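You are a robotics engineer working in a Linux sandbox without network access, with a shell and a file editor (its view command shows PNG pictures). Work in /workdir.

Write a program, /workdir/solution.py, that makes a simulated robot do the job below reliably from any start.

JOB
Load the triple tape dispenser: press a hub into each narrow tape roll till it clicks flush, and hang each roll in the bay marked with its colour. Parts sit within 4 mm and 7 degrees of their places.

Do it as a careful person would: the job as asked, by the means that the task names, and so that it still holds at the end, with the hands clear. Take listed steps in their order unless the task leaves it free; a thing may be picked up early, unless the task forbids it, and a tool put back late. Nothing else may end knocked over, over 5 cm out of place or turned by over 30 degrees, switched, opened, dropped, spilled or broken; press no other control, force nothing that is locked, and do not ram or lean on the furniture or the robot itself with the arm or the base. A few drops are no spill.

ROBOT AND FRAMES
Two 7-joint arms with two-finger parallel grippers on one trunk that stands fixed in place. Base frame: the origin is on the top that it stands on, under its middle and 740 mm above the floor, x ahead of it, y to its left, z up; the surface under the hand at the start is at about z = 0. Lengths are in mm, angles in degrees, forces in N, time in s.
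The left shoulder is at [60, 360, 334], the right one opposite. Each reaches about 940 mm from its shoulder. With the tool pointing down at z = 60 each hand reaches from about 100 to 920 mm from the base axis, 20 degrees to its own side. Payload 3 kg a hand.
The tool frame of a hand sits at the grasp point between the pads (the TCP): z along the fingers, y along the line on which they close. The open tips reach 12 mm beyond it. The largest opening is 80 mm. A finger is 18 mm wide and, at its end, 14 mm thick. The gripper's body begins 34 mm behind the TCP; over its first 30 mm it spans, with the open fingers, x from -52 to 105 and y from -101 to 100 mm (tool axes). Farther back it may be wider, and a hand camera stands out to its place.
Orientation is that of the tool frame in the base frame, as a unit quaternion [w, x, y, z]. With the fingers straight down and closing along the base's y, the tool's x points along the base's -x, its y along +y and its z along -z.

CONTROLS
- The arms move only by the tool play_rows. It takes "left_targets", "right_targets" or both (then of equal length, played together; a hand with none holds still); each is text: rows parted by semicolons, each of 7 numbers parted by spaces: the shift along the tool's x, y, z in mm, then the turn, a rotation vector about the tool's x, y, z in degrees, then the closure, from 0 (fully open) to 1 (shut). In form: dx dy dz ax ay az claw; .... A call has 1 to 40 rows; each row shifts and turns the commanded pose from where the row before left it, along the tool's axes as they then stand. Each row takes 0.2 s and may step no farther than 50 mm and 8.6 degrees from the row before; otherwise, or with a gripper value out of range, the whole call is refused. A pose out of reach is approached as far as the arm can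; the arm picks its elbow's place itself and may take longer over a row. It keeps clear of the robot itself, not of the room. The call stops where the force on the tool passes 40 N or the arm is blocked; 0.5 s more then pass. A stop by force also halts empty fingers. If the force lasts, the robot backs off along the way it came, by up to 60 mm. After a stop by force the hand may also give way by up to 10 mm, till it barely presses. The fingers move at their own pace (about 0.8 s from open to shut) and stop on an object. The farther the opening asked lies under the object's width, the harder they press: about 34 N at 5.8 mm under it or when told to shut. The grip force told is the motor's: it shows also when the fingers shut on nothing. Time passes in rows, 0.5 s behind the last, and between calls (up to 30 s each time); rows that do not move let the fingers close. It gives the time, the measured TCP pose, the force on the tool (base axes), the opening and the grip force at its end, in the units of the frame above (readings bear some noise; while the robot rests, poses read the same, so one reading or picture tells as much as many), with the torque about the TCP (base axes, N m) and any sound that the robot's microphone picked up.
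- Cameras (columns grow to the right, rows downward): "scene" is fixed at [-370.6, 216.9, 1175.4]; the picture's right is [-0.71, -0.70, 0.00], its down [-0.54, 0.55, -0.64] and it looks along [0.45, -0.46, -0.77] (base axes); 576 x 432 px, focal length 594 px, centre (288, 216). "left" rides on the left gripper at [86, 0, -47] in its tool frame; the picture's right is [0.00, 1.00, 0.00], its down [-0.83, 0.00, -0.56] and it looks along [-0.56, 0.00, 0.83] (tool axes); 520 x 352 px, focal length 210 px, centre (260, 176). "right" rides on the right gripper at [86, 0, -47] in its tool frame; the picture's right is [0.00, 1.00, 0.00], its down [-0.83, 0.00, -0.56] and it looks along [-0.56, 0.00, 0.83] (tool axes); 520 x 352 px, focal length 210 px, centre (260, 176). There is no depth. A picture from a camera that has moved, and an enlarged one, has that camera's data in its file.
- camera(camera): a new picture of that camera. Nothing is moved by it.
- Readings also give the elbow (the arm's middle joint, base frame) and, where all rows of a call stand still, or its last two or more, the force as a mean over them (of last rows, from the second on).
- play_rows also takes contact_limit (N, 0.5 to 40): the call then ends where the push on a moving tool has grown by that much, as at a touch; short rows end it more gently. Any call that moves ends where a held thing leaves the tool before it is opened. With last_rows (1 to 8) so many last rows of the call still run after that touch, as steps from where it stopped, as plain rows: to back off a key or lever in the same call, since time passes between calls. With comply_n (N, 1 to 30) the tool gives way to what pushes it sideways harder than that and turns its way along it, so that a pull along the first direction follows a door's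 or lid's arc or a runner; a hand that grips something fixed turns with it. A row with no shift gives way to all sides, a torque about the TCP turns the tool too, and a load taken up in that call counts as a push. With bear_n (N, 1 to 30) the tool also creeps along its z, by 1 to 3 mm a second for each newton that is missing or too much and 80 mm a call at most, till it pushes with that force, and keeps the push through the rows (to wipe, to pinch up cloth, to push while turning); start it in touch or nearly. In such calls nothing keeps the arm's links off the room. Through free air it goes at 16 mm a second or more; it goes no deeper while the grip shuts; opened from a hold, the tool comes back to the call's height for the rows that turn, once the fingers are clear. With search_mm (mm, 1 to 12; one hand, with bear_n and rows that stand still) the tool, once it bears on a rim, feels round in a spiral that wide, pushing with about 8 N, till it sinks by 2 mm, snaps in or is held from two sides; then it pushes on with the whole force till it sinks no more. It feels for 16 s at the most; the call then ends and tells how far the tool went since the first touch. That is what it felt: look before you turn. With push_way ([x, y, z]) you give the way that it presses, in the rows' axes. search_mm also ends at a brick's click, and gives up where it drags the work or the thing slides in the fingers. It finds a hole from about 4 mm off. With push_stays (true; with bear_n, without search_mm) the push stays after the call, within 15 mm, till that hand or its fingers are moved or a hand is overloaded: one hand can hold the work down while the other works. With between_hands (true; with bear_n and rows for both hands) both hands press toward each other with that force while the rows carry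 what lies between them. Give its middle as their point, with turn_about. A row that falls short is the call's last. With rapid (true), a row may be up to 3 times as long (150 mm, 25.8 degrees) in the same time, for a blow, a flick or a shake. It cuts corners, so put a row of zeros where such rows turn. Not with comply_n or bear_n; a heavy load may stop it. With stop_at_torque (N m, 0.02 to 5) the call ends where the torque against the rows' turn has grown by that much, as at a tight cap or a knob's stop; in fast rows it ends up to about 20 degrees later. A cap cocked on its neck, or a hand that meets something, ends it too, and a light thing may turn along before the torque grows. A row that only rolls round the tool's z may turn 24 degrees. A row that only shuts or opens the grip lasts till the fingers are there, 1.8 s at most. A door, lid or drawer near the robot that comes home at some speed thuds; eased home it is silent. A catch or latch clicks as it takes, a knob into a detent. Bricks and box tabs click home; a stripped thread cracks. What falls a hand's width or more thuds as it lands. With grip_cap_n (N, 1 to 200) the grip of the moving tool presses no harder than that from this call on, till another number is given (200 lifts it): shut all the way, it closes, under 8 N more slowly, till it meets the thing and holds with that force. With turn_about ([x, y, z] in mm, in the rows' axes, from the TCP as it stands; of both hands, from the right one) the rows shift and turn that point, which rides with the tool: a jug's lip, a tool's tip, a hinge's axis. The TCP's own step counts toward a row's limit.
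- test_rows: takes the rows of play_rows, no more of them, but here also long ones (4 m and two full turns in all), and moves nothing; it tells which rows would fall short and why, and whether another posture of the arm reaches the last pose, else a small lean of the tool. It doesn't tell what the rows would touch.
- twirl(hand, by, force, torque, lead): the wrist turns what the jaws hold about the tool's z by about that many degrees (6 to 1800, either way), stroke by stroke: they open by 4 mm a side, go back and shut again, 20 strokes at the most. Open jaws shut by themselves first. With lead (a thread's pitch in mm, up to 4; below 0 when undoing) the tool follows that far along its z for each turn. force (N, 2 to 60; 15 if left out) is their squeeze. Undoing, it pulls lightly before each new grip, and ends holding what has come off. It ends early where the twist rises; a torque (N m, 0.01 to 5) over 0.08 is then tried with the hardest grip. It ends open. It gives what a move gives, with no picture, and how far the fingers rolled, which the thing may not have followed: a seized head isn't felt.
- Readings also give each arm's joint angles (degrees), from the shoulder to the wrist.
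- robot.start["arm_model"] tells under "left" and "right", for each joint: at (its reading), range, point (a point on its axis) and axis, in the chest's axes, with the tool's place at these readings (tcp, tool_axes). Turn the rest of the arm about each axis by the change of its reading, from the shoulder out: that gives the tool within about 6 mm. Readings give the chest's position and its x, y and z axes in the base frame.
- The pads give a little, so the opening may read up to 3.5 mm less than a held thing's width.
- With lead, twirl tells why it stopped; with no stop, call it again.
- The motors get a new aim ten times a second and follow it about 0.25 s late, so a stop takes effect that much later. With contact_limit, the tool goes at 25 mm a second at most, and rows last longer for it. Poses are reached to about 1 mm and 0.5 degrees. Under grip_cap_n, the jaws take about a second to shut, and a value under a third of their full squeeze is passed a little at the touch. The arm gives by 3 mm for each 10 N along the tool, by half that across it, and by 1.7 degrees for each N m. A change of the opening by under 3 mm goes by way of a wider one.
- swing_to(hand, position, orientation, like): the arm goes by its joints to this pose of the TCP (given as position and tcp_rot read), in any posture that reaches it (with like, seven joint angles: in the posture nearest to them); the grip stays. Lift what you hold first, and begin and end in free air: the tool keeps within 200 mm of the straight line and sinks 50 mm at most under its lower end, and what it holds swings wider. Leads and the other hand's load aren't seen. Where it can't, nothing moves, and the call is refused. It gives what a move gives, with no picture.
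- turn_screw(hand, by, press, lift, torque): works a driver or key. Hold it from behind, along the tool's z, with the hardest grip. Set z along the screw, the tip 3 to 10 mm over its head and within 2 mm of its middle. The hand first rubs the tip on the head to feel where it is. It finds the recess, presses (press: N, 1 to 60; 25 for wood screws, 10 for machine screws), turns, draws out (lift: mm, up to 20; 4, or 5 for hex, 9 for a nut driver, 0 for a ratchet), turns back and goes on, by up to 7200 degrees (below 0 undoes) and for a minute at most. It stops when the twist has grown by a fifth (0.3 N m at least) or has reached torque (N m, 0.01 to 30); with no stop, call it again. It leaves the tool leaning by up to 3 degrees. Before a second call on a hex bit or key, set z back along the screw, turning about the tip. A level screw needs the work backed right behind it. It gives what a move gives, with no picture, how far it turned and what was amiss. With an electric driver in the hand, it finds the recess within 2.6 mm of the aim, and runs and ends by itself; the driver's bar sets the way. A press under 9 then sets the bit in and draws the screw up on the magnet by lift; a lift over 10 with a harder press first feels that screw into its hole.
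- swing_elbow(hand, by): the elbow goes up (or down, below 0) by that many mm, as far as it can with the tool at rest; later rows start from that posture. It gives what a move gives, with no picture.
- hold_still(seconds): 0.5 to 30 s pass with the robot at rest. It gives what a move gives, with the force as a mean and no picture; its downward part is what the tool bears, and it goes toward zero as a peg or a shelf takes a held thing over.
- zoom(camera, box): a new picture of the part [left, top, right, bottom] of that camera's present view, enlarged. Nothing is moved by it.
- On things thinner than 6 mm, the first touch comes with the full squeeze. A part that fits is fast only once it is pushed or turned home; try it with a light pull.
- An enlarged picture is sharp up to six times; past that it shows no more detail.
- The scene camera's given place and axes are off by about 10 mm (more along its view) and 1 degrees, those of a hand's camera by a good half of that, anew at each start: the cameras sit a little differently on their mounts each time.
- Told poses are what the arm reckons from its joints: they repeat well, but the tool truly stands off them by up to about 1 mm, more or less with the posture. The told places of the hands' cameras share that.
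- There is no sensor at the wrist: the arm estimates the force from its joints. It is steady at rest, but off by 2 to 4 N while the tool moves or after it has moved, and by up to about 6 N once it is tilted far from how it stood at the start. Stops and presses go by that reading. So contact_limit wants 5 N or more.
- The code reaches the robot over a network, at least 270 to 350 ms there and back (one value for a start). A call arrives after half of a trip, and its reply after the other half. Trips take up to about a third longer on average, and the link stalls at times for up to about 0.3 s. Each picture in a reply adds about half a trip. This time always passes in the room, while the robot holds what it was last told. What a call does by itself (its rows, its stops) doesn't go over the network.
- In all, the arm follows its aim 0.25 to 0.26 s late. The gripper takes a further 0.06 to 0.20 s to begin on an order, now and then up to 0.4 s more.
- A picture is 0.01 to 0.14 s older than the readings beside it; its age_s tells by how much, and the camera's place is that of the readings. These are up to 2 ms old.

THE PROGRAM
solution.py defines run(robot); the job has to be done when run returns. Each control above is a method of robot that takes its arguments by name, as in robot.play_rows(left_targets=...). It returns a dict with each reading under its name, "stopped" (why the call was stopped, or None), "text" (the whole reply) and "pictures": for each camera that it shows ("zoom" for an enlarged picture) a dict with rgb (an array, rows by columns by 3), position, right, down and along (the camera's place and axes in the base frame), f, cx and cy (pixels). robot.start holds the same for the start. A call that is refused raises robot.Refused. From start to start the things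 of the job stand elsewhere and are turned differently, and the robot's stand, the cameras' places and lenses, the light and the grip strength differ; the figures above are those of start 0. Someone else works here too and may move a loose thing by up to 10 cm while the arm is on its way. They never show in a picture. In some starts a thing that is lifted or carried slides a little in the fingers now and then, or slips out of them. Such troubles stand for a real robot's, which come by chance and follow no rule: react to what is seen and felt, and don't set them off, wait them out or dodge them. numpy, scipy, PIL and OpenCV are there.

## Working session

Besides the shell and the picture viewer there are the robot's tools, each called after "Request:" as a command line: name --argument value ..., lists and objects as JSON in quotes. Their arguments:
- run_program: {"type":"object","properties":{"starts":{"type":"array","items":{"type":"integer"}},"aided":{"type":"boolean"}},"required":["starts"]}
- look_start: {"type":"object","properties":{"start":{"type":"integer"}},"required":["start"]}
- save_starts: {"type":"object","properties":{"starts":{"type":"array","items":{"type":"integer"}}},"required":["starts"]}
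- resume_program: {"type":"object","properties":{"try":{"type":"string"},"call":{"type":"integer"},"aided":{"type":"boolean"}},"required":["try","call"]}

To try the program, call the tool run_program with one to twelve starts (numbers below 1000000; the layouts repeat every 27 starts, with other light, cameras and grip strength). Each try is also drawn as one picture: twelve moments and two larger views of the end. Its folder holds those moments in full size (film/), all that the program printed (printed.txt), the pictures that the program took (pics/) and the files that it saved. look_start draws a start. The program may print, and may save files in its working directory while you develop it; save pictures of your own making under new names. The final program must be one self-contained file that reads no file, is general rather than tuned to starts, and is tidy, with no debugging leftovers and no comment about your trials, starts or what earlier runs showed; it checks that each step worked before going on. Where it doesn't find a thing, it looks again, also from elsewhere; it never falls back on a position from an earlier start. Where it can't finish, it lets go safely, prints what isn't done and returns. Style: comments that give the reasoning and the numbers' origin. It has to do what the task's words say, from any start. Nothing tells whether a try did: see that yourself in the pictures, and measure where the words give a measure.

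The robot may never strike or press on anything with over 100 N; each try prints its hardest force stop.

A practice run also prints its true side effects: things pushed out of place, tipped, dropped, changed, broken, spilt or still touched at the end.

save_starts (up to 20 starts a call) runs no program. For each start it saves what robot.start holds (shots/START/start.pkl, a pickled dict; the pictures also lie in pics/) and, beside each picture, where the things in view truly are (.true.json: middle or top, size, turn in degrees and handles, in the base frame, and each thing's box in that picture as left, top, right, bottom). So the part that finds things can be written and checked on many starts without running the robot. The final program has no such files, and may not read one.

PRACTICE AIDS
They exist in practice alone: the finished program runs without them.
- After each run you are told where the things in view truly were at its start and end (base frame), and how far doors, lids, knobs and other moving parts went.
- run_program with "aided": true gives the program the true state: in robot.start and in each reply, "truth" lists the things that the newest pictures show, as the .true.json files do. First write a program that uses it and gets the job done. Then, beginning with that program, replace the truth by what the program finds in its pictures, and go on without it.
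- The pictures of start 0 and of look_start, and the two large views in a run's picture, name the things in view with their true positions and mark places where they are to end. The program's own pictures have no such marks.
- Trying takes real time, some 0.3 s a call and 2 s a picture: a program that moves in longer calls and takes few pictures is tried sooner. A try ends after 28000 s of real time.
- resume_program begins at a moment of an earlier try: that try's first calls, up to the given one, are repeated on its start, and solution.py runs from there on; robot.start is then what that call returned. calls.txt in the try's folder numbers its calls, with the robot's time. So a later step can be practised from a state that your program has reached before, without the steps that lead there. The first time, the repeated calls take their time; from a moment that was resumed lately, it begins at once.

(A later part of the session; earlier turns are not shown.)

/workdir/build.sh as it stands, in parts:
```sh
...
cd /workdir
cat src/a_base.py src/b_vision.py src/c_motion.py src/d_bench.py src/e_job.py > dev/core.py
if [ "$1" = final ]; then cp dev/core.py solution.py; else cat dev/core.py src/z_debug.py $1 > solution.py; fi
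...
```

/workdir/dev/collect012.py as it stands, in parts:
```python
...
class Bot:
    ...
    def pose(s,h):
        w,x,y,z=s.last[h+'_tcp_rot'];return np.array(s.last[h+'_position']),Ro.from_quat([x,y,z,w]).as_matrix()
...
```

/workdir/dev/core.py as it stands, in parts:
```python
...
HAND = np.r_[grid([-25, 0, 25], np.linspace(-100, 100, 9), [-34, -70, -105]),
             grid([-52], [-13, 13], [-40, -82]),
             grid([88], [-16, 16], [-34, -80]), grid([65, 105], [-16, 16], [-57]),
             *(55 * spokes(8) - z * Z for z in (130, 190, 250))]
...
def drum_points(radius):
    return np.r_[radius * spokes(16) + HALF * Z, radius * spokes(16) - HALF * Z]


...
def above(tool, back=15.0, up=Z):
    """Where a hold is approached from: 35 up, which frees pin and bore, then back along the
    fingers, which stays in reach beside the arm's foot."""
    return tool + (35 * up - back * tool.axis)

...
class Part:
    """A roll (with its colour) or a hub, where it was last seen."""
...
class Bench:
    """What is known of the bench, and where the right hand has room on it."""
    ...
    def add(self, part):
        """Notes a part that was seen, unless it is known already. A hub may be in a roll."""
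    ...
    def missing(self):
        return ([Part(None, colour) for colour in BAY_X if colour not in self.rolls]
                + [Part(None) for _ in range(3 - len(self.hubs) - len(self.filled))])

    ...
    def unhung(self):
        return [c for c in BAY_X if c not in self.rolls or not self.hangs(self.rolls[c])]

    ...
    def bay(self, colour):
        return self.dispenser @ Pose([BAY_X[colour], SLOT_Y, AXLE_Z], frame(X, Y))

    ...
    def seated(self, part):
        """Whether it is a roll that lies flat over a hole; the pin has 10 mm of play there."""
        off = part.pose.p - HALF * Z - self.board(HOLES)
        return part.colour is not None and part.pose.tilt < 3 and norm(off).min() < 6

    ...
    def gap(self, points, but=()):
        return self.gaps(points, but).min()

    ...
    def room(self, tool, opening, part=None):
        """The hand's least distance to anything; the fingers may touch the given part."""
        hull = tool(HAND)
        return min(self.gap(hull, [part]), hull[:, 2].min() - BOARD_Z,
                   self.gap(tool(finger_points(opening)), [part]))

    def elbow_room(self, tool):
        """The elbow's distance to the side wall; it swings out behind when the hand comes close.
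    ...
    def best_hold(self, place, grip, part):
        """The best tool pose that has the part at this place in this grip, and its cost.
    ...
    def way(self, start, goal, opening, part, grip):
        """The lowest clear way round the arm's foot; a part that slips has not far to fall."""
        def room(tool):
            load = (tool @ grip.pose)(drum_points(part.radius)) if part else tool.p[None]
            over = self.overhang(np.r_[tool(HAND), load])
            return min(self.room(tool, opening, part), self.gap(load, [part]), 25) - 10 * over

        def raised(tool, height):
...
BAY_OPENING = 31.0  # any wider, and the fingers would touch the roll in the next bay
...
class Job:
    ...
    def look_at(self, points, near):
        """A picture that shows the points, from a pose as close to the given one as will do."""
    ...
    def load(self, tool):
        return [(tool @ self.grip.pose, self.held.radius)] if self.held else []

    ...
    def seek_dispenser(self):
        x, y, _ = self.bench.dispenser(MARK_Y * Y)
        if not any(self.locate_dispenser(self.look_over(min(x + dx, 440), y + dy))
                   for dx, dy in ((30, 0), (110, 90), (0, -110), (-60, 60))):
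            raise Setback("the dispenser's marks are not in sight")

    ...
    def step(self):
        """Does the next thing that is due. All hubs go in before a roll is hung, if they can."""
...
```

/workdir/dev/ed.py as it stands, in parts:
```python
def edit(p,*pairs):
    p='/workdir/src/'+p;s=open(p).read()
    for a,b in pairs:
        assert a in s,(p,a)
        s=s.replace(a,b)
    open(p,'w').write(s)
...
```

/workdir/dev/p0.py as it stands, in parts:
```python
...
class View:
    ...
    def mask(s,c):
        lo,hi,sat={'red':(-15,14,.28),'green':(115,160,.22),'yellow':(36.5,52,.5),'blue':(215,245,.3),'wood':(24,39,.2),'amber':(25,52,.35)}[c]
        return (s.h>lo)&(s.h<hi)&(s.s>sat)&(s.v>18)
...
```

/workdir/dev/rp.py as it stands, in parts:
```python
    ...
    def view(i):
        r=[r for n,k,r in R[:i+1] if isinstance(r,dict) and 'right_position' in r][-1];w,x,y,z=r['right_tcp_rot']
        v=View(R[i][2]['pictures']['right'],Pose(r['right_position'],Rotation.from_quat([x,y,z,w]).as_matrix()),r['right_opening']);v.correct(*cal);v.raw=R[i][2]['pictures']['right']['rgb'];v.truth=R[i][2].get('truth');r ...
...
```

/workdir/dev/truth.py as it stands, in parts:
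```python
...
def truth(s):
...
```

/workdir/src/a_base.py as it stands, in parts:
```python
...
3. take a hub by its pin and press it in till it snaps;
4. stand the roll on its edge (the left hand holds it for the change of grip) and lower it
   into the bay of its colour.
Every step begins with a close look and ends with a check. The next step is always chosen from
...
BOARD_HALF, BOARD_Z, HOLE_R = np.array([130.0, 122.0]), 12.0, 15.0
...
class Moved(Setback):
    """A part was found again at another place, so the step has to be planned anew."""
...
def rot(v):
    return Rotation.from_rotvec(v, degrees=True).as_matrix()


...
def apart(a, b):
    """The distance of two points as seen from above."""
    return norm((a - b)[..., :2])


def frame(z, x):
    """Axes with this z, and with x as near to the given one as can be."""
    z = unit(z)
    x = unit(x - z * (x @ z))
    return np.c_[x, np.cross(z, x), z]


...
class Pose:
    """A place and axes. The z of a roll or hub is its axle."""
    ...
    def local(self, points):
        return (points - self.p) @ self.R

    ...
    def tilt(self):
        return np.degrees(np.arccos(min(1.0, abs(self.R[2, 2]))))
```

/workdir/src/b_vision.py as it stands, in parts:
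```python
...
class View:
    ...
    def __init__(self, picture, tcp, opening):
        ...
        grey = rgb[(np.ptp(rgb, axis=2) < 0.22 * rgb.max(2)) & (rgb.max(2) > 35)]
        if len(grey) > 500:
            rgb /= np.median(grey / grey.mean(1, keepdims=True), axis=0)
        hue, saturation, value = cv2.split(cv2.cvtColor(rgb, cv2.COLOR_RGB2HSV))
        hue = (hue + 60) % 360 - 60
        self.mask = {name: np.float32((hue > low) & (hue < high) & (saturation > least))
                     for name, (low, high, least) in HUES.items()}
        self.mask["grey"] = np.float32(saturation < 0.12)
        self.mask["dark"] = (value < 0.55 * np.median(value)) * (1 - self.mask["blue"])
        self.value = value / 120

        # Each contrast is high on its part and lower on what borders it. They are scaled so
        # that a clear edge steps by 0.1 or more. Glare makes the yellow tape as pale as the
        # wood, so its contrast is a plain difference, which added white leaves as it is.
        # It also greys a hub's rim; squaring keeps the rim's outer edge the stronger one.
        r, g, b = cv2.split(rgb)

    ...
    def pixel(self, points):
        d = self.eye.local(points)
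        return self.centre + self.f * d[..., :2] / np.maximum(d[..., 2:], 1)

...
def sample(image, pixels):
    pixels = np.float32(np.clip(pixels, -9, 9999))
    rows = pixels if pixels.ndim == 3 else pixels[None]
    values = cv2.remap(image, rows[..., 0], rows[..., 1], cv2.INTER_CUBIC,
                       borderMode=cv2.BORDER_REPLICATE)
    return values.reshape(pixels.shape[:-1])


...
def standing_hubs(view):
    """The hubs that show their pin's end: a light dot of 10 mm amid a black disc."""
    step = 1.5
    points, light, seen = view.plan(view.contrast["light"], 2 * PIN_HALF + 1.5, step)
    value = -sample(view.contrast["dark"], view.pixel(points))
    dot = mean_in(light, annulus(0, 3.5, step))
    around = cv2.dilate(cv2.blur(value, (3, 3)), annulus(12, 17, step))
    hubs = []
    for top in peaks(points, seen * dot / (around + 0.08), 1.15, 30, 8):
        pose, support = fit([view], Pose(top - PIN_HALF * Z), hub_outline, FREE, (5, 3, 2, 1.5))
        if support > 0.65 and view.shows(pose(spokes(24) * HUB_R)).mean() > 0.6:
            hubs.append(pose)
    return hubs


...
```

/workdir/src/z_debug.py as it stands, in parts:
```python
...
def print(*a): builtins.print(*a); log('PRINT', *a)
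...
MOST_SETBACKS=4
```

```bash
cd /workdir && cat src/e_job.py; cat src/z_debug.py
```

```text
# ----------------------------------------------------------------------------------- the job

# The left arm goes by way of LEFT_VIA to wait high over its own side, with its elbow up.
LEFT_VIA = Pose([350, 250, 550], down(180))
LEFT_PARK, LEFT_PARK_JOINTS = Pose([328, 172, 895], down(145, -65)), [35, -45, 0, 100, 0, 60, 0]
# Where the bench is looked at from: x, and y from the dispenser. Each view spans 600 by 900.
SURVEY = [(330, -270), (340, 60), (300, 260), (190, -240), (170, 200), (410, -400), (380, -90)]
BAY_OPENING = 31.0  # any wider, and the fingers would touch the roll in the next bay
MOST_STEPS = 60     # an undisturbed job takes 12


class Job:
    def __init__(self, robot):
        self.robot = robot
        self.arm, self.left = Arm(robot, "right"), Arm(robot, "left")
        self.bench = Bench()
        self.calibration = None
        self.view = None              # the latest picture
        self.held = self.grip = None  # what the hand holds, and how

    # Moving and looking

    def travel(self, goal):
        arm = self.arm
        leg = []
        for pose in self.bench.way(arm.pose, goal, arm.opening, self.held, self.grip):
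            leg.append(pose)
            # The elbow drifts sideways on the way, which costs reach and brings it nearer to
            # the wall. Where there is air under the hand, it is set upright again.
            tight = self.bench.elbow_room(pose) < 35
            if pose is goal or (tight and pose.p[2] > 140 and len(leg) > 4):
                arm.go(*leg)
                leg, joints = [], posture(pose)
                drift = 0 if joints is None else abs(joints - arm.joints).max()
                if pose.p[2] > 140 and drift > (15 if tight else 22):
                    with contextlib.suppress(self.robot.Refused):
                        arm.swing(pose, joints)

    def look(self):
        picture = self.robot.camera(camera="right")["pictures"]["right"]
        self.view = View(picture, self.arm.pose, self.arm.opening)
        if self.calibration:
            self.view.correct(*self.calibration)
        return self.view

    def look_over(self, x, y, z=320.0, turn=None, pitch=30.0):
        """A picture from above (x, y). At a pitch of 30 the camera looks straight down."""
        out = np.array([x, y, SHOULDER[2]]) - SHOULDER
        short = max(0, norm(out) - 560)
        if turn is None:  # where the arm falls short, the picture's long side points outward
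            turn = 80 if short else 0
        tool = Pose([x, y, z] - short * unit(out), down(bearing(out) + 180 - turn, pitch))
        self.travel(self.bench.within_reach(tool))
        if not self.held:
            self.arm.jaws(80)
        return self.look()

    def look_at(self, points, near):
        """A picture that shows the points, from a pose as close to the given one as will do."""
        def cost(tool):
            view = self.view.moved(tool, self.arm.opening).past(self.load(tool))
            slant = 1 - unit(view.eye.p - points)[:, 2].min()
            room = self.bench.room(tool, view.opening, self.held)
            return (600 * (1 - view.shows(points).mean()) + 1000 * max(0, slant - 0.25)
                    + 0.3 * norm(tool.p - near.p) + 100 * self.bench.overhang(tool(HAND))
                    + 30 * max(0, 15 - room) + 1000 * (self.bench.elbow_room(tool) < 0))

        shifts = [0 * Z, *50 * spokes(8), *100 * spokes(8), *150 * spokes(8)]
        self.travel(min((self.bench.within_reach(near + shift) for shift in shifts), key=cost))
        return self.look()

    def load(self, tool):
        return [(tool @ self.grip.pose, self.held.radius)] if self.held else []

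    def view_of(self, part, view):
        """The view, less what the hand's load and the other things hide of this part."""
        return view.past(self.bench.blockers(but=[part, self.held]) + self.load(view.tool),
                         self.bench.dispenser)

    def begin(self, shift):
        """Clears the bench of the left arm, and calibrates the right hand's camera."""
        if self.left.pose.p[2] < 800:
            for arm in (self.left, self.arm):  # first up, clear of the leaflets
                arm.go(arm.pose + max(0, 340 - arm.pose.p[2]) * Z)
            self.left.go(LEFT_VIA)
            self.left.swing(LEFT_PARK, LEFT_PARK_JOINTS)
        views = [self.look_over(330 + shift, -40), self.look_over(430, -310 + shift)]
        landmarks = [hub.p for view in views for hub in standing_hubs(view)]
        for pose in filter(None, map(dispenser_in, views)):
            self.bench.dispenser = pose
            landmarks.append(pose(MARK_Y * Y))
        if not landmarks:
            raise Setback("neither a hub nor the dispenser is in sight")
        # Turn the wrist over the landmark where the arm is most at ease.
        x, y, _ = min(landmarks, key=lambda p: abs(apart(p, SHOULDER) - 420) + abs(p[0] - 280))
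        views += [self.look_over(x + shift, y, 200, turn, 0) for turn in (80, -5, -90, -175)]
        self.calibration = calibrate(views)
        return views

    # Finding the things

    def survey(self, views=(), shift=0):
        """Finds all the things anew, from more and more places till none is missing."""
        seen = {view: parts_in(view) for view in views}
        for count, (x, y) in enumerate(SURVEY):
            middle = self.bench.dispenser.p[1] if self.bench.dispenser else 0
            view = self.look_over(x + shift, middle + y + shift)
            seen[view] = parts_in(view)
            if count and not (missing := self.gather(seen, thorough=count > 1)):
                return
        raise Setback(f"not found: {', '.join(missing)}")

    def gather(self, seen, thorough):
        """Merges the sightings of the views into the bench; tells what is missing."""
        bench, views = self.bench, list(seen)
        if not any(map(self.locate_dispenser, reversed(views))):
            return ["the dispenser"]
        sights = [(view, part) for view in reversed(views) for part in seen[view]]
        bench.rolls, bench.hubs = {}, []
        for colour in (*BAY_X, None):
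            if colour in bench.filled and (pose := self.hanging(colour, views)):
                bench.rolls[colour] = Part(pose, colour)
            groups = clusters([s for s in sights if s[1].colour == colour],
                              lambda sight: sight[1].pose.p, 15)
            for group in sorted(groups, key=len, reverse=True):
                part = group[0][1]
                part.pose, support = settle([view for view, _ in group], part, part.pose)
                if len(group) > 1 and support > 0.55:
                    bench.add(part)
        for part in bench.missing() if thorough else []:
            part.pose = self.search(part, views)
            if part.pose:
                bench.add(part)
        board = roll_board([view.past(bench.blockers()) for view in views])
        bench.board = board or bench.board
        return [part.name for part in bench.missing()] + ([] if board else ["the roll board"])

    def search(self, part, views):
        """The pose of a part that may be anywhere and any way up, or None."""
        def vacant(points):
            return self.bench.gaps(points, but=[part]) > 3

        for middle in colour_clouds(views, part.colour or "dark", vacant):
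            steep = sorted((view for view in views if view.shows(middle)),
                           key=lambda view: -unit(view.eye.p - middle)[2])[:3]
            steep = [self.view_of(part, view) for view in steep]
            pose, support = settle(steep, part, any_pose(steep, part.colour or "dark", middle))
            if support > 0.55 and self.bench.gap(pose(drum_points(part.radius)), [part]) > -45:
                return pose
        return None

    def hanging(self, colour, views):
        """The pose of this roll if it stands in its bay."""
        views = [view.past([], self.bench.dispenser) for view in views]
        pose, support = fit(views, self.bench.bay(colour), roll_outline(colour),
                            np.array([5, 1, 1, 0.5, 0.5, 0]), (4, 2.5, 1.5))
        rim = pose(drum_points(ROLL_R) * [1, 1, 0.8])
        coloured = max(share_of(view, colour, rim) for view in views)
        return pose if support > 0.5 and coloured > 0.5 else None

    def locate_dispenser(self, view):
        """Updates the dispenser's pose; tells whether the view shows it."""
        if pose := dispenser_in(view):
            mark = pose([0, MARK_Y, MARK_Z])
            guess = pose + (view.ground(view.pixel(mark), MARK_Z) - mark)
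            self.bench.move_dispenser(fit([view], guess, marks_outline, FLAT_TURN, (3, 1.5))[0])
        return pose is not None

    def seek_dispenser(self):
        x, y, _ = self.bench.dispenser(MARK_Y * Y)
        if not any(self.locate_dispenser(self.look_over(min(x + dx, 440), y + dy))
                   for dx, dy in ((30, 0), (110, 90), (0, -110), (-60, 60))):
            raise Setback("the dispenser's marks are not in sight")

    def find(self, part, near):
        """Looks at a part from close by and updates its pose. Gives the view."""
        bench = self.bench
        whole = self.look_at(part.pose(drum_points(part.radius + 8)), near)
        if dispenser_has_moved(whole, bench.dispenser):
            self.seek_dispenser()
            raise Moved("the dispenser has been moved")
        view = self.view_of(part, whole)
        pose, support = settle([view], part, part.pose)
        if support < 0.6:
            pose = next((seen.pose for seen in parts_in(whole) if seen.colour == part.colour
                         and bench.gap(seen.pose.p[None], [part]) > 0), None)
            pose = pose or self.search(part, [whole])
            if pose is None or apart(pose.p, part.pose.p) > 130:
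                raise Setback(f"{part.name} is no longer where it was")
        shift, part.pose = apart(pose.p, part.pose.p), pose
        if shift > 8:
            raise Moved(f"{part.name} has moved")
        return view

    # Taking and putting down

    def hold_for(self, place, grip, part):
        tool = self.bench.best_hold(place, grip, part)[1]
        if tool is None:
            raise Setback(f"there is no room for the hand with {part.name}")
        return tool

    def grasp(self, part, grip):
        arm = self.arm
        arm.jaws(grip.opening)
        views = [self.find(part, above(self.hold_for(part.pose, grip, part), 100))]
        tool = self.hold_for(part.pose, grip, part)
        self.travel(above(tool, up=way_out(tool, grip)))
        # A second, slanted view gives height and tilt, and shows that the part is still there.
        views.append(self.view_of(part, self.look()))
        pose, _ = settle(views, part, part.pose)
        if fit(views[1:], pose, part.outline, FREE / 50, (2, 1.5))[1] < 0.4:
            raise Moved(f"{part.name} has moved")
        part.pose = turned_like(pose, tool @ grip.pose)
        tool = part.pose @ grip.pose.inverse()
        arm.go(tool + 30 * way_out(tool, grip))
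        if arm.feel(tool) > 4:
            raise Setback(f"the fingers met something on the way to {part.name}")
        arm.sounds.clear()
        arm.jaws(0)
        if not arm.holds(grip.width):
            raise Setback(f"the fingers missed {part.name}")
        self.held, self.grip = part, grip._replace(pose=arm.pose.inverse() @ part.pose)

    def take(self, part, grip):
        self.grasp(part, grip)
        self.arm.go(self.arm.pose + 30 * Z, above(self.arm.pose), step=15)

    def check_grip(self, view):
        """Measures how the held part sits now; it can slide and pivot between the pads."""
        part, guess = self.held, self.grip.pose
        if not self.arm.holds(self.grip.width):
            raise Setback(f"{part.name} has slipped out of the hand")
        # The pads set it square to them, and it stays so.
        closing = np.round(abs(guess.R[1]))
        square = frame(guess.axis * (Y if closing[2] else X + Z), guess.R[:, 0])
        guess = Pose(R=square @ guess.R.T) @ guess
        pose, support = fit([view], view.tool @ guess, part.outline,
                            np.r_[10 - 8 * closing, 0.5 + 10 * closing], (14, 8, 5, 3, 2))
        if support < 0.45:
            raise Setback(f"{part.name} does not sit in the hand as it should")
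        self.grip = self.grip._replace(pose=view.tool.inverse() @ pose)

    def aim(self, tool):
        """Looks at the held part again, and shifts its hold by what it has slid since."""
        place = tool @ self.grip.pose
        self.check_grip(self.look())
        return turned_like(place, tool @ self.grip.pose) @ self.grip.pose.inverse()

    def release(self):
        arm = self.arm
        arm.jaws(self.grip.opening)
        self.held.pose, out = arm.pose @ self.grip.pose, way_out(arm.pose, self.grip)
        self.held = self.grip = None
        arm.go(arm.pose + 30 * out, above(arm.pose, up=out), step=20)

    def put(self, place):
        tool = self.hold_for(place, self.grip, self.held)
        self.travel(above(tool))
        tool = self.aim(tool)
        self.arm.go(tool + 25 * Z)
        self.arm.feel(tool + 0.5 * Z)
        self.release()

    def carry(self, part, places, most=np.inf):
        """Moves a part to the place that suits the hand best; tells whether there was one."""
        bench = self.bench
        for grips in ([WALL_GRIPS] if bench.bare(part) else [PIN_GRIPS, CANTED_GRIPS]):
            best = (most, None, None)
            for grip in grips:
                first = bench.best_hold(part.pose, grip, part)[0]
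                for place in places if first < best[0] else []:
                    cost = (first + bench.best_hold(place, grip, part)[0]
                            + apart(place.p, part.pose.p) / 20)
                    if cost < best[0]:
                        best = (cost, grip, place)
            if best[1]:
                self.take(part, best[1])
                self.put(best[2])
                return True
        return False

    # Pressing

    def check_seat(self, roll, grip):
        """Makes sure that the roll lies flat, and that a hole shows through its bore."""
        view = self.find(roll, above(self.hold_for(roll.pose, grip, roll), 120))
        hole, support = fit([view], Pose(roll.pose.p - HALF * Z), hole_outline, FLAT, (7, 4, 2))
        if roll.pose.tilt > 3 or support < 0.5 or apart(hole.p, roll.pose.p) > 7.5:
            raise Setback(f"{roll.name} does not lie over a hole")

    def press(self, hub, roll, grip):
        arm = self.arm
        self.take(hub, grip)
        for _ in range(3):
            self.check_seat(roll, self.grip)
            self.check_grip(self.view)
            tool = self.hold_for(roll.pose, self.grip, roll)
            self.travel(above(tool))
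            tool = self.aim(tool)
            view = self.view_of(roll, self.view)
            if fit([view], roll.pose, roll.outline, FLAT / 50, (3, 2))[1] < 0.3:
                continue  # the roll is gone from under the hub
            arm.go(tool + 32 * Z)
            if arm.feel(tool, step=3) < 14:  # it has entered; on the rim it stops 20 to 24 short
                self.bench.hubs.remove(hub)
                self.bench.filled.add(roll.colour)
                return self.push_home(roll)
            arm.go(above(tool), step=15)
        raise Setback(f"the hub does not enter {roll.name}")

    def push_home(self, roll):
        """The catch takes at under 15 N; 20 N sets the drum on the board, flush with the roll."""
        arm = self.arm
        arm.play([np.zeros(6)] * 8, bear_n=20, push_way=(-Z @ arm.pose.R).tolist())
        proud = (arm.pose @ self.grip.pose).p[2] - BOARD_Z - HALF
        arm.play([np.r_[5 * Z @ arm.pose.R, 0, 0, 0]])  # the arm gave 6 mm under that push
        self.release()
        if arm.sounds[-1:] != ["snap"] and proud > 1:
            raise Setback(f"the hub has not snapped into {roll.name}")
        self.bench.pressed.add(roll.colour)

    # Hanging

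    def hang(self, roll):
        arm, bench = self.arm, self.bench
        self.grip = self.grip._replace(opening=BAY_OPENING)
        for _ in range(3):
            marks = bench.dispenser(grid([-76, -25, 25, 76], [MARK_Y - 18, MARK_Y + 18], [MARK_Z]))
            tool = self.hold_for(bench.bay(roll.colour), self.grip, roll)
            if not self.locate_dispenser(self.look_at(marks, above(tool, 115))):
                self.seek_dispenser()
            tool = self.hold_for(bench.bay(roll.colour), self.grip, roll)
            self.travel(tool + 110 * Z)
            tool = self.aim(tool)
            if dispenser_has_moved(self.view, bench.dispenser):
                continue
            arm.go(tool + 85 * Z)  # the roll's lower edge is 11 over the walls
            # The pins come to rest in their slots; on top of the walls they would stop 25 short.
            if arm.feel(tool + -2 * Z) < 12:
                break
            arm.go(tool + 110 * Z, step=15)
        else:
            raise Setback(f"{roll.name} does not go into its bay")
        self.release()
        roll.pose = self.hanging(roll.colour, [self.look()]) or roll.pose + 10 * Z
        if not bench.hangs(roll):
            raise Setback(f"{roll.name} does not hang in its bay")

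    # Choosing the next step. Each of these tells whether it found something to do.

    def pin_costs(self, part, place=None):
        return np.array([self.bench.best_hold(place or part.pose, grip, part)[0]
                         for grip in PIN_GRIPS])

    def seat_one(self):
        """Lays a roll over a hole of the board."""
        bench = self.bench
        moves = [(roll, Pose(hole + HALF * Z))
                 for roll in bench.at_hand() for hole in bench.board(HOLES)
                 if roll.colour not in {None, *bench.pressed} and not bench.seated(roll)
                 and bench.free(hole, roll)]
        moves.sort(key=lambda move: apart(move[0].pose.p, move[1].p))
        return any(self.pin_costs(roll, place).min() < np.inf and self.carry(roll, [place])
                   for roll, place in moves)

    def press_one(self):
        bench = self.bench
        seated = list(filter(bench.seated, bench.at_hand()))
        for roll in seated:
            if roll.colour in bench.filled - bench.pressed:  # its hub sits loose
                self.grasp(roll, PIN_GRIPS[self.pin_costs(roll).argmin()])
                self.push_home(roll)
                return True
        # A hub goes in with the lean that it was taken with, so pair them to suit both ends.
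        hubs = [part for part in bench.at_hand() if not part.colour]
        rolls = list(filter(bench.bare, seated))[:len(hubs)]
        costs = {part: np.minimum(self.pin_costs(part), 1000) for part in rolls + hubs}
        hubs = min(itertools.permutations(hubs, len(rolls)), key=lambda hubs: sum(
            (costs[hub] + costs[roll]).min() for hub, roll in zip(hubs, rolls)))
        for hub, roll in zip(hubs, rolls):
            cost = costs[hub] + costs[roll]
            if cost.min() < min(costs[hub].min() + costs[roll].min() + 40, 1000):
                self.press(hub, roll, PIN_GRIPS[cost.argmin()])
                return True
        return False

    def stand_one(self):
        """Stands a pressed roll on its edge, over a hole, which keeps it from rolling away.

        The hand takes the pin at a lean of 45 degrees and leans as far the other way.
        """
        bench = self.bench
        for most in (110, 170, np.inf):
            for roll in (part for part in bench.at_hand() if part.colour in bench.pressed):
                spots = [hole for hole in bench.board(HOLES) if bench.free(hole, roll)]
                spots += [bench.spare_spot(roll)] if most > 110 else []
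                places = [Pose(spot + ROLL_R * Z, frame(axle, Z))
                          for spot in spots for axle in spokes(16)[:8]]
                if self.carry(roll, [place for place in places
                                     if bench.best_hold(place, EDGE_GRIP, roll)[0] < 50], most):
                    return True
        return False

    def hang_one(self):
        """Takes a standing roll by its faces and hangs it in its bay."""
        bench = self.bench
        for roll in bench.at_hand():
            for grip in (EDGE_GRIP, EDGE_GRIP._replace(opening=BAY_OPENING)):
                if (roll.colour in bench.pressed and roll.pose.tilt > 45
                        and bench.best_hold(roll.pose, grip, roll)[1]):
                    self.take(roll, grip)
                    self.hang(roll)
                    return True
        return False

    def set_one_aside(self, parts):
        """Moves a part that is in the way, or hard to get at, to a spare spot."""
        for part in sorted(parts, key=lambda part: -part.pose.p[2]):
            height = HALF if self.bench.bare(part) else PIN_HALF
            place = Pose(self.bench.spare_spot(part) + height * Z)
            if not part.set_aside and self.carry(part, [place]):
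                part.set_aside = True
                return True
        return False

    def step(self):
        """Does the next thing that is due. All hubs go in before a roll is hung, if they can."""
        bench = self.bench
        waiting = [part for part in bench.at_hand()
                   if not bench.seated(part) and part.colour not in bench.pressed]
        if not (self.seat_one() or self.press_one() or self.set_one_aside(waiting)
                or self.hang_one() or self.stand_one() or self.set_one_aside(bench.at_hand())):
            raise Setback("the hand cannot get at the parts that are left")

    def let_go(self):
        """After a setback: sets down what is still held where it was, and draws the hand back."""
        arm = self.arm
        arm.note(self.robot.hold_still(seconds=1.0))
        if self.held and arm.sounds[-1:] == ["pop"]:
            self.bench.pressed.discard(self.held.colour)
        if self.held and arm.holds(self.grip.width):
            tool = self.hold_for(self.held.pose, self.grip, self.held)
            self.travel(above(tool))
            arm.feel(tool + 30 * Z, tool)
            self.release()
        else:
            self.held = self.grip = None
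            arm.jaws(min(80, arm.opening + 8))
            if arm.pose.p[2] < 140:
                arm.go(arm.pose + -15 * arm.pose.axis, above(arm.pose), step=20)


def run(robot):
    job = Job(robot)
    setbacks, known, upset = 0, False, False
    for _ in range(MOST_STEPS):
        try:
            if upset:
                job.let_go()
                upset = False
            if not known:
                shift = (0, 30, -20)[setbacks % 3]  # a new try looks from other places
                job.survey(() if job.calibration else job.begin(shift), shift)
                if not job.bench.unhung():
                    return
            job.step()
            known = bool(job.bench.unhung())  # the finished job gets a last look
        except (Setback, robot.Refused) as setback:
            print(f"Setback: {setback}")
            setbacks, known, upset = setbacks + 1, isinstance(setback, Moved), True
            if setbacks == MOST_SETBACKS:
                break
    with contextlib.suppress(Setback, robot.Refused):
        job.let_go()
    print(f"Not done: no roll hangs in these bays: {', '.join(job.bench.unhung())}")


# ---- development logging
import pickle, time, traceback, sys, builtins
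np.set_printoptions(precision=1, suppress=True, linewidth=200)
LOGF = globals().get('LOGF', 'log.txt')
def log(*a, **k):
    with open(LOGF, 'a') as f: builtins.print(*a, file=f, **k)
def print(*a): builtins.print(*a); log('PRINT', *a)
def _fmt(a):
    if isinstance(a, Part): return f'{a.colour or "hub"}{a.pose.p}t{a.pose.tilt:.1f}'
    if isinstance(a, Pose): return f'P{a.p}t{a.tilt:.1f}'
    if isinstance(a, Grip): return _fmt(a.pose)
    if isinstance(a, (list, tuple)): return '[' + ','.join(map(_fmt, a)) + ']'
    if isinstance(a, View): return 'V'
    if isinstance(a, dict): return '{}'
    if isinstance(a, float): return f'{a:.2f}'
    return str(a)
class Spy:
    def __init__(s, r):
        s.r = r; s.start = r.start; s.Refused = r.Refused; s.rec = [('start', {}, r.start)]; s.T = {}; s.cpu = time.process_time()
    def __getattr__(s, n):
        def call(**k):
            cpu = time.process_time() - s.cpu
            try: r = getattr(s.r, n)(**k)
            except s.Refused as e:
                s.rec.append((n, k, str(e))); log('REFUSED', n, e); raise
            s.rec.append((n, k, r))
            h = 'left' if 'left_targets' in k or k.get('hand') == 'left' else 'right'
            if h + '_position' in r:
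                ex = [l[:150] for l in r['text'].split('\n') if not l.startswith(('time', 'left', 'right', 'chest'))]
                log(f'   {len(s.rec)-1} {sys._getframe(2).f_code.co_name} {n[:4]} {h[0]} t{r["time"]} cpu{cpu:.1f}', r[h + '_position'], 'F', np.round(r[h + '_contact_force']).astype(int).tolist(), 'op', r[h + '_opening'], 'q', np.round(r[h + '_joint angles']).astype(int).tolist(), ex or '')
            else:
                log(f'   {len(s.rec)-1} {n}')
                for t in r.get('truth') or []:
                    if 'leaflet' in t['name'] or not ('tape' in t['name'] or 'hub' in t['name']): continue
                    key = (t['name'], tuple(t['centre']), t['tilt'])
                    if key not in s.T: s.T[key] = 1; log('      TRUE', t['name'], t['centre'], t['yaw'], t['tilt'])
            s.cpu = time.process_time()
            return r
        return call
def _trace(cls, names):
    for n in names:
        if not hasattr(cls, n): continue
        def wrap(f, n=n):
            def g(self, *a, **k):
                log('>', n, *map(_fmt, a)); r = f(self, *a, **k)
                log('<', n, *[_fmt(x) for x in a if isinstance(x, Part)], '=', _fmt(r), 'grip', _fmt(self.grip))
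                if n == 'survey': log('  BENCH', _fmt(self.bench.parts()), _fmt(self.bench.dispenser), _fmt(self.bench.board), self.bench.pressed)
                return r
            return g
        setattr(cls, n, wrap(getattr(cls, n)))
_trace(Job, 'survey gather search grasp put press push_home check_grip hang let_go'.split())
_fit = fit
def fit(views, guess, outline, *a, **k):
    r = _fit(views, guess, outline, *a, **k); f = sys._getframe(1); c = f.f_code.co_name
    if c == 'settle': c = f.f_back.f_code.co_name
    if hasattr(Job, c) and c not in ('gather','locate_dispenser') and (c!='hanging' or r[1]>0.4): log('      fit', c, len(views), outline.__name__, _fmt(r))
    return r
_cal = calibrate
def calibrate(v):
    r = _cal(v); log('CAL', np.round(r[0], 2).tolist(), r[1]); return r
_run = run
def run(robot):
    spy = Spy(robot)
    try: _run(spy)
    except Exception as e: log(*[f'  TB {f.name}:{f.lineno} {f.line}' for f in traceback.extract_tb(e.__traceback__) if f.name!='g'], sep='\n'); print('CRASH', repr(e))
    if LOGF == 'log.txt': pickle.dump(spy.rec, open('rec.pkl', 'wb'))

MOST_SETBACKS=4
```

```bash
cd /workdir/dev && cat ed.py && cat sum.py && cat lg.sh && cat rp.py && cat t_plan.py && cat truth.py && ls ../runs | tail -30; ls ../shots | head -50
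```

```text
def edit(p,*pairs):
    p='/workdir/src/'+p;s=open(p).read()
    for a,b in pairs:
        assert a in s,(p,a)
        s=s.replace(a,b)
    open(p,'w').write(s)
def between(p,a,b,new):
    p='/workdir/src/'+p;s=open(p).read();i=s.index(a);j=s.index(b,i) if b else len(s);open(p,'w').write(s[:i]+new+s[j:])
"""summary of runs: python dev/sum.py 019"""
import sys,glob,pickle,re,numpy as np
for d in sorted(glob.glob(f'/workdir/runs/{sys.argv[1]}_*'),key=lambda d:int(d.split('start')[-1])):
    try:L=open(d+'/log.txt').read().split('\n');R=pickle.load(open(d+'/rec.pkl','rb'))
    except Exception as e:print(d,e);continue
    steps=''.join({'survey':'S','put':'c','press':'p','hang':'h','let_go':'!'}.get(l.split()[1],'') for l in L if l.startswith('> '))
    print(d.split('/')[-1],int(d.split('start')[-1])%27,steps,'elbow',min(r['right_elbow'][1] for n,k,r in R if isinstance(r,dict) and 'right_elbow' in r))
    call=0
    for l in L:
        m=re.match(r'   (\d+) ',l)
        if m:call=m.group(1)
        if l.startswith(('PRINT','REFUSED','  TB')) or 'leant' in l or ('heard' in l and 'snap' not in l):print('    ',call,re.sub(' +',' ',l)[:210])
#!/bin/bash
# usage: lg.sh run from-pattern nlines
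sed -n "/$2/,\$p" /workdir/runs/$1/log.txt | sed 's/ cpu[0-9.]*//; s/ play//; s/  */ /g; s/, /,/g; s/\[ /[/g' | cut -c1-190 | head -${3:-60}
"""helpers to look at a recorded run"""
import sys,pickle,re;sys.path.insert(0,'/workdir/dev')
from core import *
from data import mont
np.set_printoptions(precision=1,suppress=True,linewidth=200)
def load(run):
    R=pickle.load(open(f'/workdir/runs/{run}/rec.pkl','rb'));L=open(f'/workdir/runs/{run}/log.txt').read()
    m=re.findall(r'CAL \[(.*?)\] \[(.*?)\]',L);cal=(np.array(eval(m[-1][0])),np.array(m[-1][1].split(),float)) if m else (np.zeros(6),np.zeros(3))
    def view(i):
        r=[r for n,k,r in R[:i+1] if isinstance(r,dict) and 'right_position' in r][-1];w,x,y,z=r['right_tcp_rot']
        v=View(R[i][2]['pictures']['right'],Pose(r['right_position'],Rotation.from_quat([x,y,z,w]).as_matrix()),r['right_opening']);v.correct(*cal);v.raw=R[i][2]['pictures']['right']['rgb'];v.truth=R[i][2].get('truth');return v
    return R,view
def draw(v,pose,outline,k=2,w=110):
    c=v.pixel(pose.p);M=np.array([[k,0,w*k-k*c[0]],[0,k,w*k-k*c[1]]]);im=cv2.warpAffine(v.raw,M,(int(2*w*k),int(2*w*k)),flags=cv2.INTER_CUBIC)
    im=np.clip((im/255)**0.7*300,0,255).astype(np.uint8)
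    pts,pix,n,f=find_edges(v,pose,outline,2.5)
    for u in v.pixel(pose(pts)):cv2.circle(im,tuple(np.round(M@[*u,1]).astype(int)),1,(255,255,0),-1)
    for u in pix[f]:cv2.circle(im,tuple(np.round(M@[*u,1]).astype(int)),1,(0,255,255),-1)
    return im
if __name__=='__main__':
    R,view=load(sys.argv[1]);I=list(map(int,sys.argv[2:]));mont([np.clip((view(i).raw/255)**.75*290,0,255) for i in I],min(len(I),2 if len(I)<5 else 3),'/tmp/a.png',I)
import sys,time;sys.path.insert(0,'dev')
from truth import *
from core import *
np.set_printoptions(precision=0,suppress=True,linewidth=200)
def mk(s):
    T=truth(s);b=Bench();oth=[]
    for t in T:
        P=Pose(t['centre'],rot(t['yaw']*Z));n=t['name']
        if 'disp' in n:b.dispenser=P+-46*Z
        elif 'narrow' in n:b.rolls[n.split()[1]]=Part(P,n.split()[1])
        elif n=='tape hub':b.hubs.append(Part(P))
        elif n=='tape roll board':b.board=P+-6*Z
        elif 'loading leaflet' in n:L=P+-133*Z
    return b,L
def real(b,L,tool):
    pts=tool(HAND);l=L.local(pts)
    leaf=np.maximum.reduce([abs(l[:,0])-210,(-96+0.5*l[:,2]-l[:,1])*0.89,l[:,2]-265]).min()
    y=pts[:,1]-b.dispenser.p[1];rol=np.maximum.reduce([349-y,abs(pts[:,0]-275)-110,pts[:,2]-41]).min()
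    return round(leaf),round(rol)
if __name__=='__main__':
  for s in range(27):
    b,L=mk(s);o=[];t0=time.time()
    for h in b.hubs:
        r=[b.best_hold(h.pose,pin_grip(p),28,h) for p in PITCHES];c=np.array([x[0] for x in r]);re=[real(b,L,x[1]) for x in r if x[1]]
        if c.min()>16:o.append(f'hub{h.pose.p[:2]}{c}{re}')
    for h in b.rolls.values():
        r=[b.best_hold(h.pose,wall_grip(p,sd),36,h) for p in PITCHES[:5] for sd in(1,-1)];c=np.array([x[0] for x in r]);re=[real(b,L,x[1]) for x in r if x[1]]
        if c.min()>16:o.append(f'roll{h.pose.p[:2]}{c}{np.min(re,initial=99)}')
    if b.board:
      b.rolls={c:Part(Pose(h+12*Z),c) for c,h in zip(BAY_X,b.board(HOLES))}
      for h in b.rolls.values():
        r=[b.best_hold(h.pose,pin_grip(p),28,h) for p in PITCHES];c=np.array([x[0] for x in r]);re=[real(b,L,x[1]) for x in r if x[1]]
        if c.min()>16:o.append(f'hole{h.pose.p[:2]}{c}{np.min(re,initial=99)}')
    b.hubs=[];b.rolls={c:Part(b.bay(c),c) for c in BAY_X}
    for h in b.rolls.values():
        c,t=min((b.best_hold(p,EDGE_GRIP,34,h) for p in(h.pose,h.pose@Pose(R=DOWN))),key=lambda x:x[0])
        if c>40:o.append(f'bay{h.pose.p[:2]}{c:.0f} {t and round(t.tilt)}')
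    print(s,round(time.time()-t0,1),*o,sep='\n   ' if o else ' ')
import json,glob,pickle,numpy as np
def truth(s):
    T={}
    for f in glob.glob(f'/workdir/shots/{s}/pics/*.true.json'):
        d=json.load(open(f));d=d if isinstance(d,list) else d['things']
        for t in d:T[t['name']+str(t['centre'])]=t
    f=glob.glob(f'/workdir/runs/012_start{s}/log.pkl')
    if f:
        for e in pickle.load(open(f[0],'rb')):
            for t in e['truth']:
                if not any(u['name']==t['name'] and np.linalg.norm(np.subtract(u['centre'],t['centre']))<5 for u in T.values()):T[t['name']+str(t['centre'])]=t
    return list(T.values())
007_start3
007_start5
008_start5
009_start5
010_start5
011_start5
012_start0
012_start1
012_start13
012_start14
012_start17
012_start18
012_start19
012_start2
012_start21
012_start3
012_start7
012_start9
013_start2
014_start2
015_start2
016_start2
017_start5
018_start2
019_start0
019_start1
019_start13
019_start19
019_start3
019_start7
0
1
10
11
12
13
14
15
16
17
18
19
2
20
21
22
23
24
25
26
3
4
5
6
7
8
9
```

```bash
cd /workdir/dev && python - <<'EOF'
from ed import *
edit('a_base.py',('''4. stand the roll on its edge (the left hand holds it for the change of grip) and lower it
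   into the bay of its colour.''','''4. stand the roll on its edge, take it anew by its faces, and lower it into its bay.'''),
('''        return np.degrees(np.arccos(min(1.0, abs(self.R[2, 2]))))
''','''        return np.degrees(np.arccos(min(1.0, abs(self.R[2, 2]))))


def turned_like(pose, like):
    """The same place of a round part, with axes as near to those of another pose as can be."""
    return Pose(pose.p, frame(pose.axis * np.copysign(1, pose.axis @ like.axis), like.R[:, 0]))
'''))
edit('b_vision.py',('value = -sample(view.contrast["dark"], view.pixel(points))','value = sample(view.value, view.pixel(points))'),
('self.mask["dark"] = (value < 0.55 * np.median(value)) * (1 - self.mask["blue"])','self.mask["dark"] = np.float32(value < 0.55 * np.median(value)) * (1 - self.mask["blue"])'),
('''    return None



def dispenser_has_moved''','''    return None


def dispenser_has_moved'''))
edit('d_bench.py',('''            return min(self.room(tool, opening, part), self.gap(load, [part]), 25) - 10 * over''',
'''            return min(self.room(tool, opening, part), self.gap(load, [part]),
                       load[:, 2].min() - BOARD_Z, 25) - 10 * over'''))
edit('e_job.py',('''MOST_STEPS = 60     # an undisturbed job takes 12''','''MOST_STEPS, MOST_SETBACKS = 100, 40  # an undisturbed job takes 13 steps'''),
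('''        whole = self.look_at(part.pose(drum_points(part.radius + 8)), near)
        if dispenser_has_moved(whole, bench.dispenser):
            self.seek_dispenser()
            raise Moved("the dispenser has been moved")
''','''        rim, dispenser = part.pose(drum_points(part.radius + 8)), bench.dispenser
        whole = self.look_at(rim, near)
        if dispenser_has_moved(whole, dispenser):
            self.seek_dispenser()
            if apart(dispenser.p, bench.dispenser.p) > 8:
                raise Moved("the dispenser has been moved")
            whole = self.look_at(rim, near)
'''))
edit('z_debug.py',('MOST_SETBACKS=4','MOST_SETBACKS=8'))
EOF
cd .. && ./build.sh
cat > dev/t_plan.py <<'EOF'
"""runs the step logic on true layouts without a robot"""
import sys,time;sys.path.insert(0,'/workdir/dev')
from truth import *
from core import *
np.set_printoptions(precision=0,suppress=True,linewidth=200)
def mk(s):
    T=truth(s);b=Bench();L=None
    for t in T:
        P=Pose(t['centre'],rot(t['yaw']*Z));n=t['name']
        if 'disp' in n:b.dispenser=P+-46*Z
        elif 'narrow' in n:b.add(Part(P,n.split()[1]))
        elif n=='tape hub':b.hubs.append(Part(P))
        elif n=='tape roll board':b.board=P+-6*Z
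        elif 'loading leaflet' in n:L=P+-133*Z
    return b,L
def real(b,L,pts):
    l=L.local(pts)
    leaf=np.maximum.reduce([abs(l[:,0])-210,(-96+0.5*l[:,2]-l[:,1])*0.89,l[:,2]-265]).min()
    y=pts[:,1]-b.dispenser.p[1];rol=np.maximum.reduce([349-y,abs(pts[:,0]-275)-110,pts[:,2]-41]).min()
    return min(leaf,rol)
class Fake(Job):
    def __init__(s,b,L):s.bench=b;s.L=L;s.held=s.grip=None;s.o=[];s.at=None;s.worst=99;s.elbow=99;s.ik=0
    def to(s,goal,op):
        if s.at is not None:
            for p in s.bench.way(s.at,goal,op,s.held,s.grip):
                pts=p(HAND)
                if s.held:pts=np.r_[pts,(p@s.grip.pose)(drum_points(s.held.radius))]
                s.worst=min(s.worst,real(s.bench,s.L,pts),s.bench.gap(pts,[s.held]));e=s.bench.elbow_room(p)
                if np.isfinite(e):s.elbow=min(s.elbow,e)
                else:s.ik+=1
        s.at=goal
    def take(s,part,grip):
        c,t=s.bench.best_hold(part.pose,grip,part);s.to(above(t),grip.opening);s.held,s.grip=part,grip;s.c=c;s.t=t.tilt
    def put(s,place,k='c'):
        c,t=s.bench.best_hold(place,s.grip,s.held);s.to(above(t),s.grip.width);s.held.pose=t@s.grip.pose
        if k=='c':k='s' if place.tilt>45 else 'c' if s.bench.seated(s.held) else 'A'
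        if k=='s' and place.p[2]<60:k='B'
        s.o.append(f'{k}{(s.held.colour or "h")[0]}{s.t:.0f}({s.c:.0f},{c:.0f})');s.held=s.grip=None
    def press(s,hub,roll,grip):
        s.take(hub,grip);s.bench.hubs.remove(hub);s.held=roll;s.put(roll.pose,'p');s.bench.filled.add(roll.colour);s.bench.pressed.add(roll.colour)
    def hang(s,roll):s.grip=s.grip._replace(opening=BAY_OPENING);s.put(s.bench.bay(roll.colour),'h')
if __name__=='__main__':
  for s in map(int,sys.argv[1:]) if sys.argv[1:] else range(27):
    b,L=mk(s);t0=time.time()
    if not b.board or b.missing():print(s,'incomplete',[p.name for p in b.missing()],b.board is None);continue
    j=Fake(b,L);mx=0
    try:
        while b.unhung():t1=time.time();j.step();mx=max(mx,time.time()-t1)
    except Setback as e:j.o.append(str(e))
    print(s,f'{time.time()-t0:.0f}s max{mx:.0f} gap{j.worst:.0f} elbow{j.elbow:.0f} ik{j.ik}',*j.o,flush=True)
EOF
(timeout 560 python dev/t_plan.py $(seq 0 2 26) > /tmp/p0.txt 2>&1 &) ; timeout 560 python dev/t_plan.py $(seq 1 2 26) > /tmp/p1.txt 2>&1; sleep 5; cat /tmp/p0.txt /tmp/p1.txt | sort -n
```

```text
1585 solution.py
0 9s max1 gap-20 elbow99 ik0 cg0(1,0) cr0(0,0) cy30(15,13) pr0(7,0) pg30(13,12) py30(13,12) sr45(18,23) hr0(1,9) sg45(18,23) hg0(1,20) sy45(18,24) hy20(11,19)
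1 10s max2 gap-20 elbow99 ik0 cy30(14,12) cg20(9,8) cr0(0,0) pr0(0,0) pg20(8,9) py30(12,14) sr45(19,23) hr0(1,4) sg45(18,24) hg20(13,19) sy45(18,24) hy30(13,21)
2 10s max2 gap-20 elbow2 ik18 cr0(4,0) cg10(5,5) pr0(0,0) pg20(9,11) py10(4,7) sr45(21,31) hr0(1,3) sg45(18,24) hg20(12,15) sy45(18,24) hy10(7,15)
3 9s max2 gap-21 elbow28 ik0 cr0(0,2) cg30(12,16) cy45(30,23) pr0(0,3) pg45(18,18) py20(30,16) sr45(18,23) hr10(4,6) sg45(18,24) hg50(23,17) sy45(18,24) hy20(11,15)
4 incomplete [] True
5 9s max2 gap-20 elbow31 ik0 cg30(15,14) cr0(0,0) pr0(0,1) pg30(12,16) py10(5,6) sr45(19,26) hr0(3,3) sg45(18,24) hg30(17,15) sy45(18,24) hy10(6,15)
6 8s max2 gap-20 elbow29 ik0 cg30(13,13) cr0(0,2) pr10(4,5) pg30(13,15) py30(12,16) sr45(18,23) hr10(5,3) sg45(18,24) hg40(19,15) sy45(18,24) hy40(17,14)
7 9s max1 gap-21 elbow99 ik0 cr0(1,0) cg0(0,1) cy30(15,16) pr0(2,0) pg0(13,1) py30(12,14) sr45(18,24) hr0(2,16) sg45(18,23) hg0(2,23) sy45(18,24) hy30(14,23)
8 10s max2 gap-20 elbow16 ik0 cr0(0,1) cy0(2,2) cg30(15,12) pr0(0,1) pg20(9,10) py0(0,2) sr45(28,36) hr0(1,3) sg45(18,24) hg20(10,15) sy45(18,23) hy0(3,15)
9 9s max2 gap-20 elbow99 ik0 cr0(3,3) cy45(22,22) cg0(0,2) pr10(4,6) pg10(4,5) py45(18,19) sr45(18,24) hr10(8,9) sg45(18,24) hg10(5,21) sy45(19,24) hy50(24,21)
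10 incomplete [] True
11 incomplete [] True
12 9s max2 gap-21 elbow99 ik0 cg20(9,9) cr0(0,0) pr0(1,1) pg20(8,12) py30(12,13) sr45(20,24) hr0(2,10) sg45(18,24) hg30(16,17) sy45(18,24) hy30(13,15)
13 10s max2 gap-20 elbow99 ik0 cy30(15,13) cg10(4,5) cr0(0,0) pr0(0,1) pg20(8,11) Ah33(27,14) py30(12,15) sr45(20,23) hr0(3,4) sg45(18,24) hg40(19,19) sy45(18,24) hy30(16,21)
14 10s max2 gap-20 elbow99 ik0 cg30(14,12) cr0(1,0) cy30(14,12) pr0(0,0) pg20(8,11) py20(8,10) sr45(35,30) hr0(0,3) sg45(18,24) hg20(13,15) sy45(18,24) hy20(10,15)
15 9s max1 gap-20 elbow99 ik0 cy10(5,5) cr0(0,0) cg0(0,0) pr10(6,4) pg0(3,0) py30(15,12) sr45(18,23) hr0(1,4) sg45(18,23) hg0(1,16) sy45(18,24) hy20(9,16)
16 8s max1 gap-21 elbow99 ik0 cr0(0,0) cg0(0,0) pr0(1,0) pg0(0,0) py20(11,10) sr45(18,23) hr0(1,16) sg45(18,23) hg0(1,22) sy45(18,24) hy20(11,22)
17 9s max1 gap-20 elbow99 ik0 cr0(1,1) cg0(0,3) cy30(15,30) pr0(1,2) pg10(4,6) py45(20,18) sr45(18,24) hr0(4,5) sg45(18,24) hg10(7,18) sy45(18,24) hy40(19,18)
18 10s max2 gap-20 elbow22 ik0 cr0(0,1) cy20(10,8) cg30(12,14) pr0(5,1) pg30(13,16) py20(17,14) sr45(19,25) hr0(3,5) sg45(18,24) hg40(18,17) sy45(18,24) hy20(8,15)
19 9s max2 gap-20 elbow0 ik0 cr0(1,0) cg45(28,22) pr0(0,0) pg20(11,11) py0(1,1) sr45(19,32) hr0(0,3) sg45(18,24) hg20(11,15) sy45(19,23) hy0(2,15)
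20 9s max2 gap-20 elbow3 ik0 cy10(5,6) cg30(15,13) pr0(1,0) pg30(12,15) py10(4,7) sr45(18,24) hr0(2,3) sg45(18,24) hg30(16,15) sy45(18,24) hy10(8,15)
21 9s max1 gap-22 elbow99 ik0 cg0(0,0) cr0(0,0) cy30(13,12) pr20(11,8) pg0(2,0) py30(14,12) sr45(18,23) hr0(1,18) sg45(18,23) hg0(0,26) sy45(18,24) hy10(7,27)
22 8s max1 gap-21 elbow99 ik0 cy10(5,5) cg0(0,0) pr0(10,0) pg10(4,4) py30(13,12) sr45(18,24) hr0(2,11) sg45(18,23) hg0(0,22) sy45(18,24) hy20(11,22)
23 incomplete ['the yellow roll'] False
24 8s max1 gap-20 elbow99 ik0 cr0(0,0) cg0(0,0) pr0(0,0) pg0(0,0) py30(12,13) sr45(18,24) hr0(2,11) sg45(18,23) hg0(1,22) sy45(18,24) hy30(13,23)
25 9s max2 gap-20 elbow28 ik0 cg45(22,22) cr0(0,0) pr0(1,0) pg30(12,15) py0(0,4) sr45(21,26) hr0(2,3) sg45(18,24) hg30(16,15) sy45(18,23) hy10(4,15)
```

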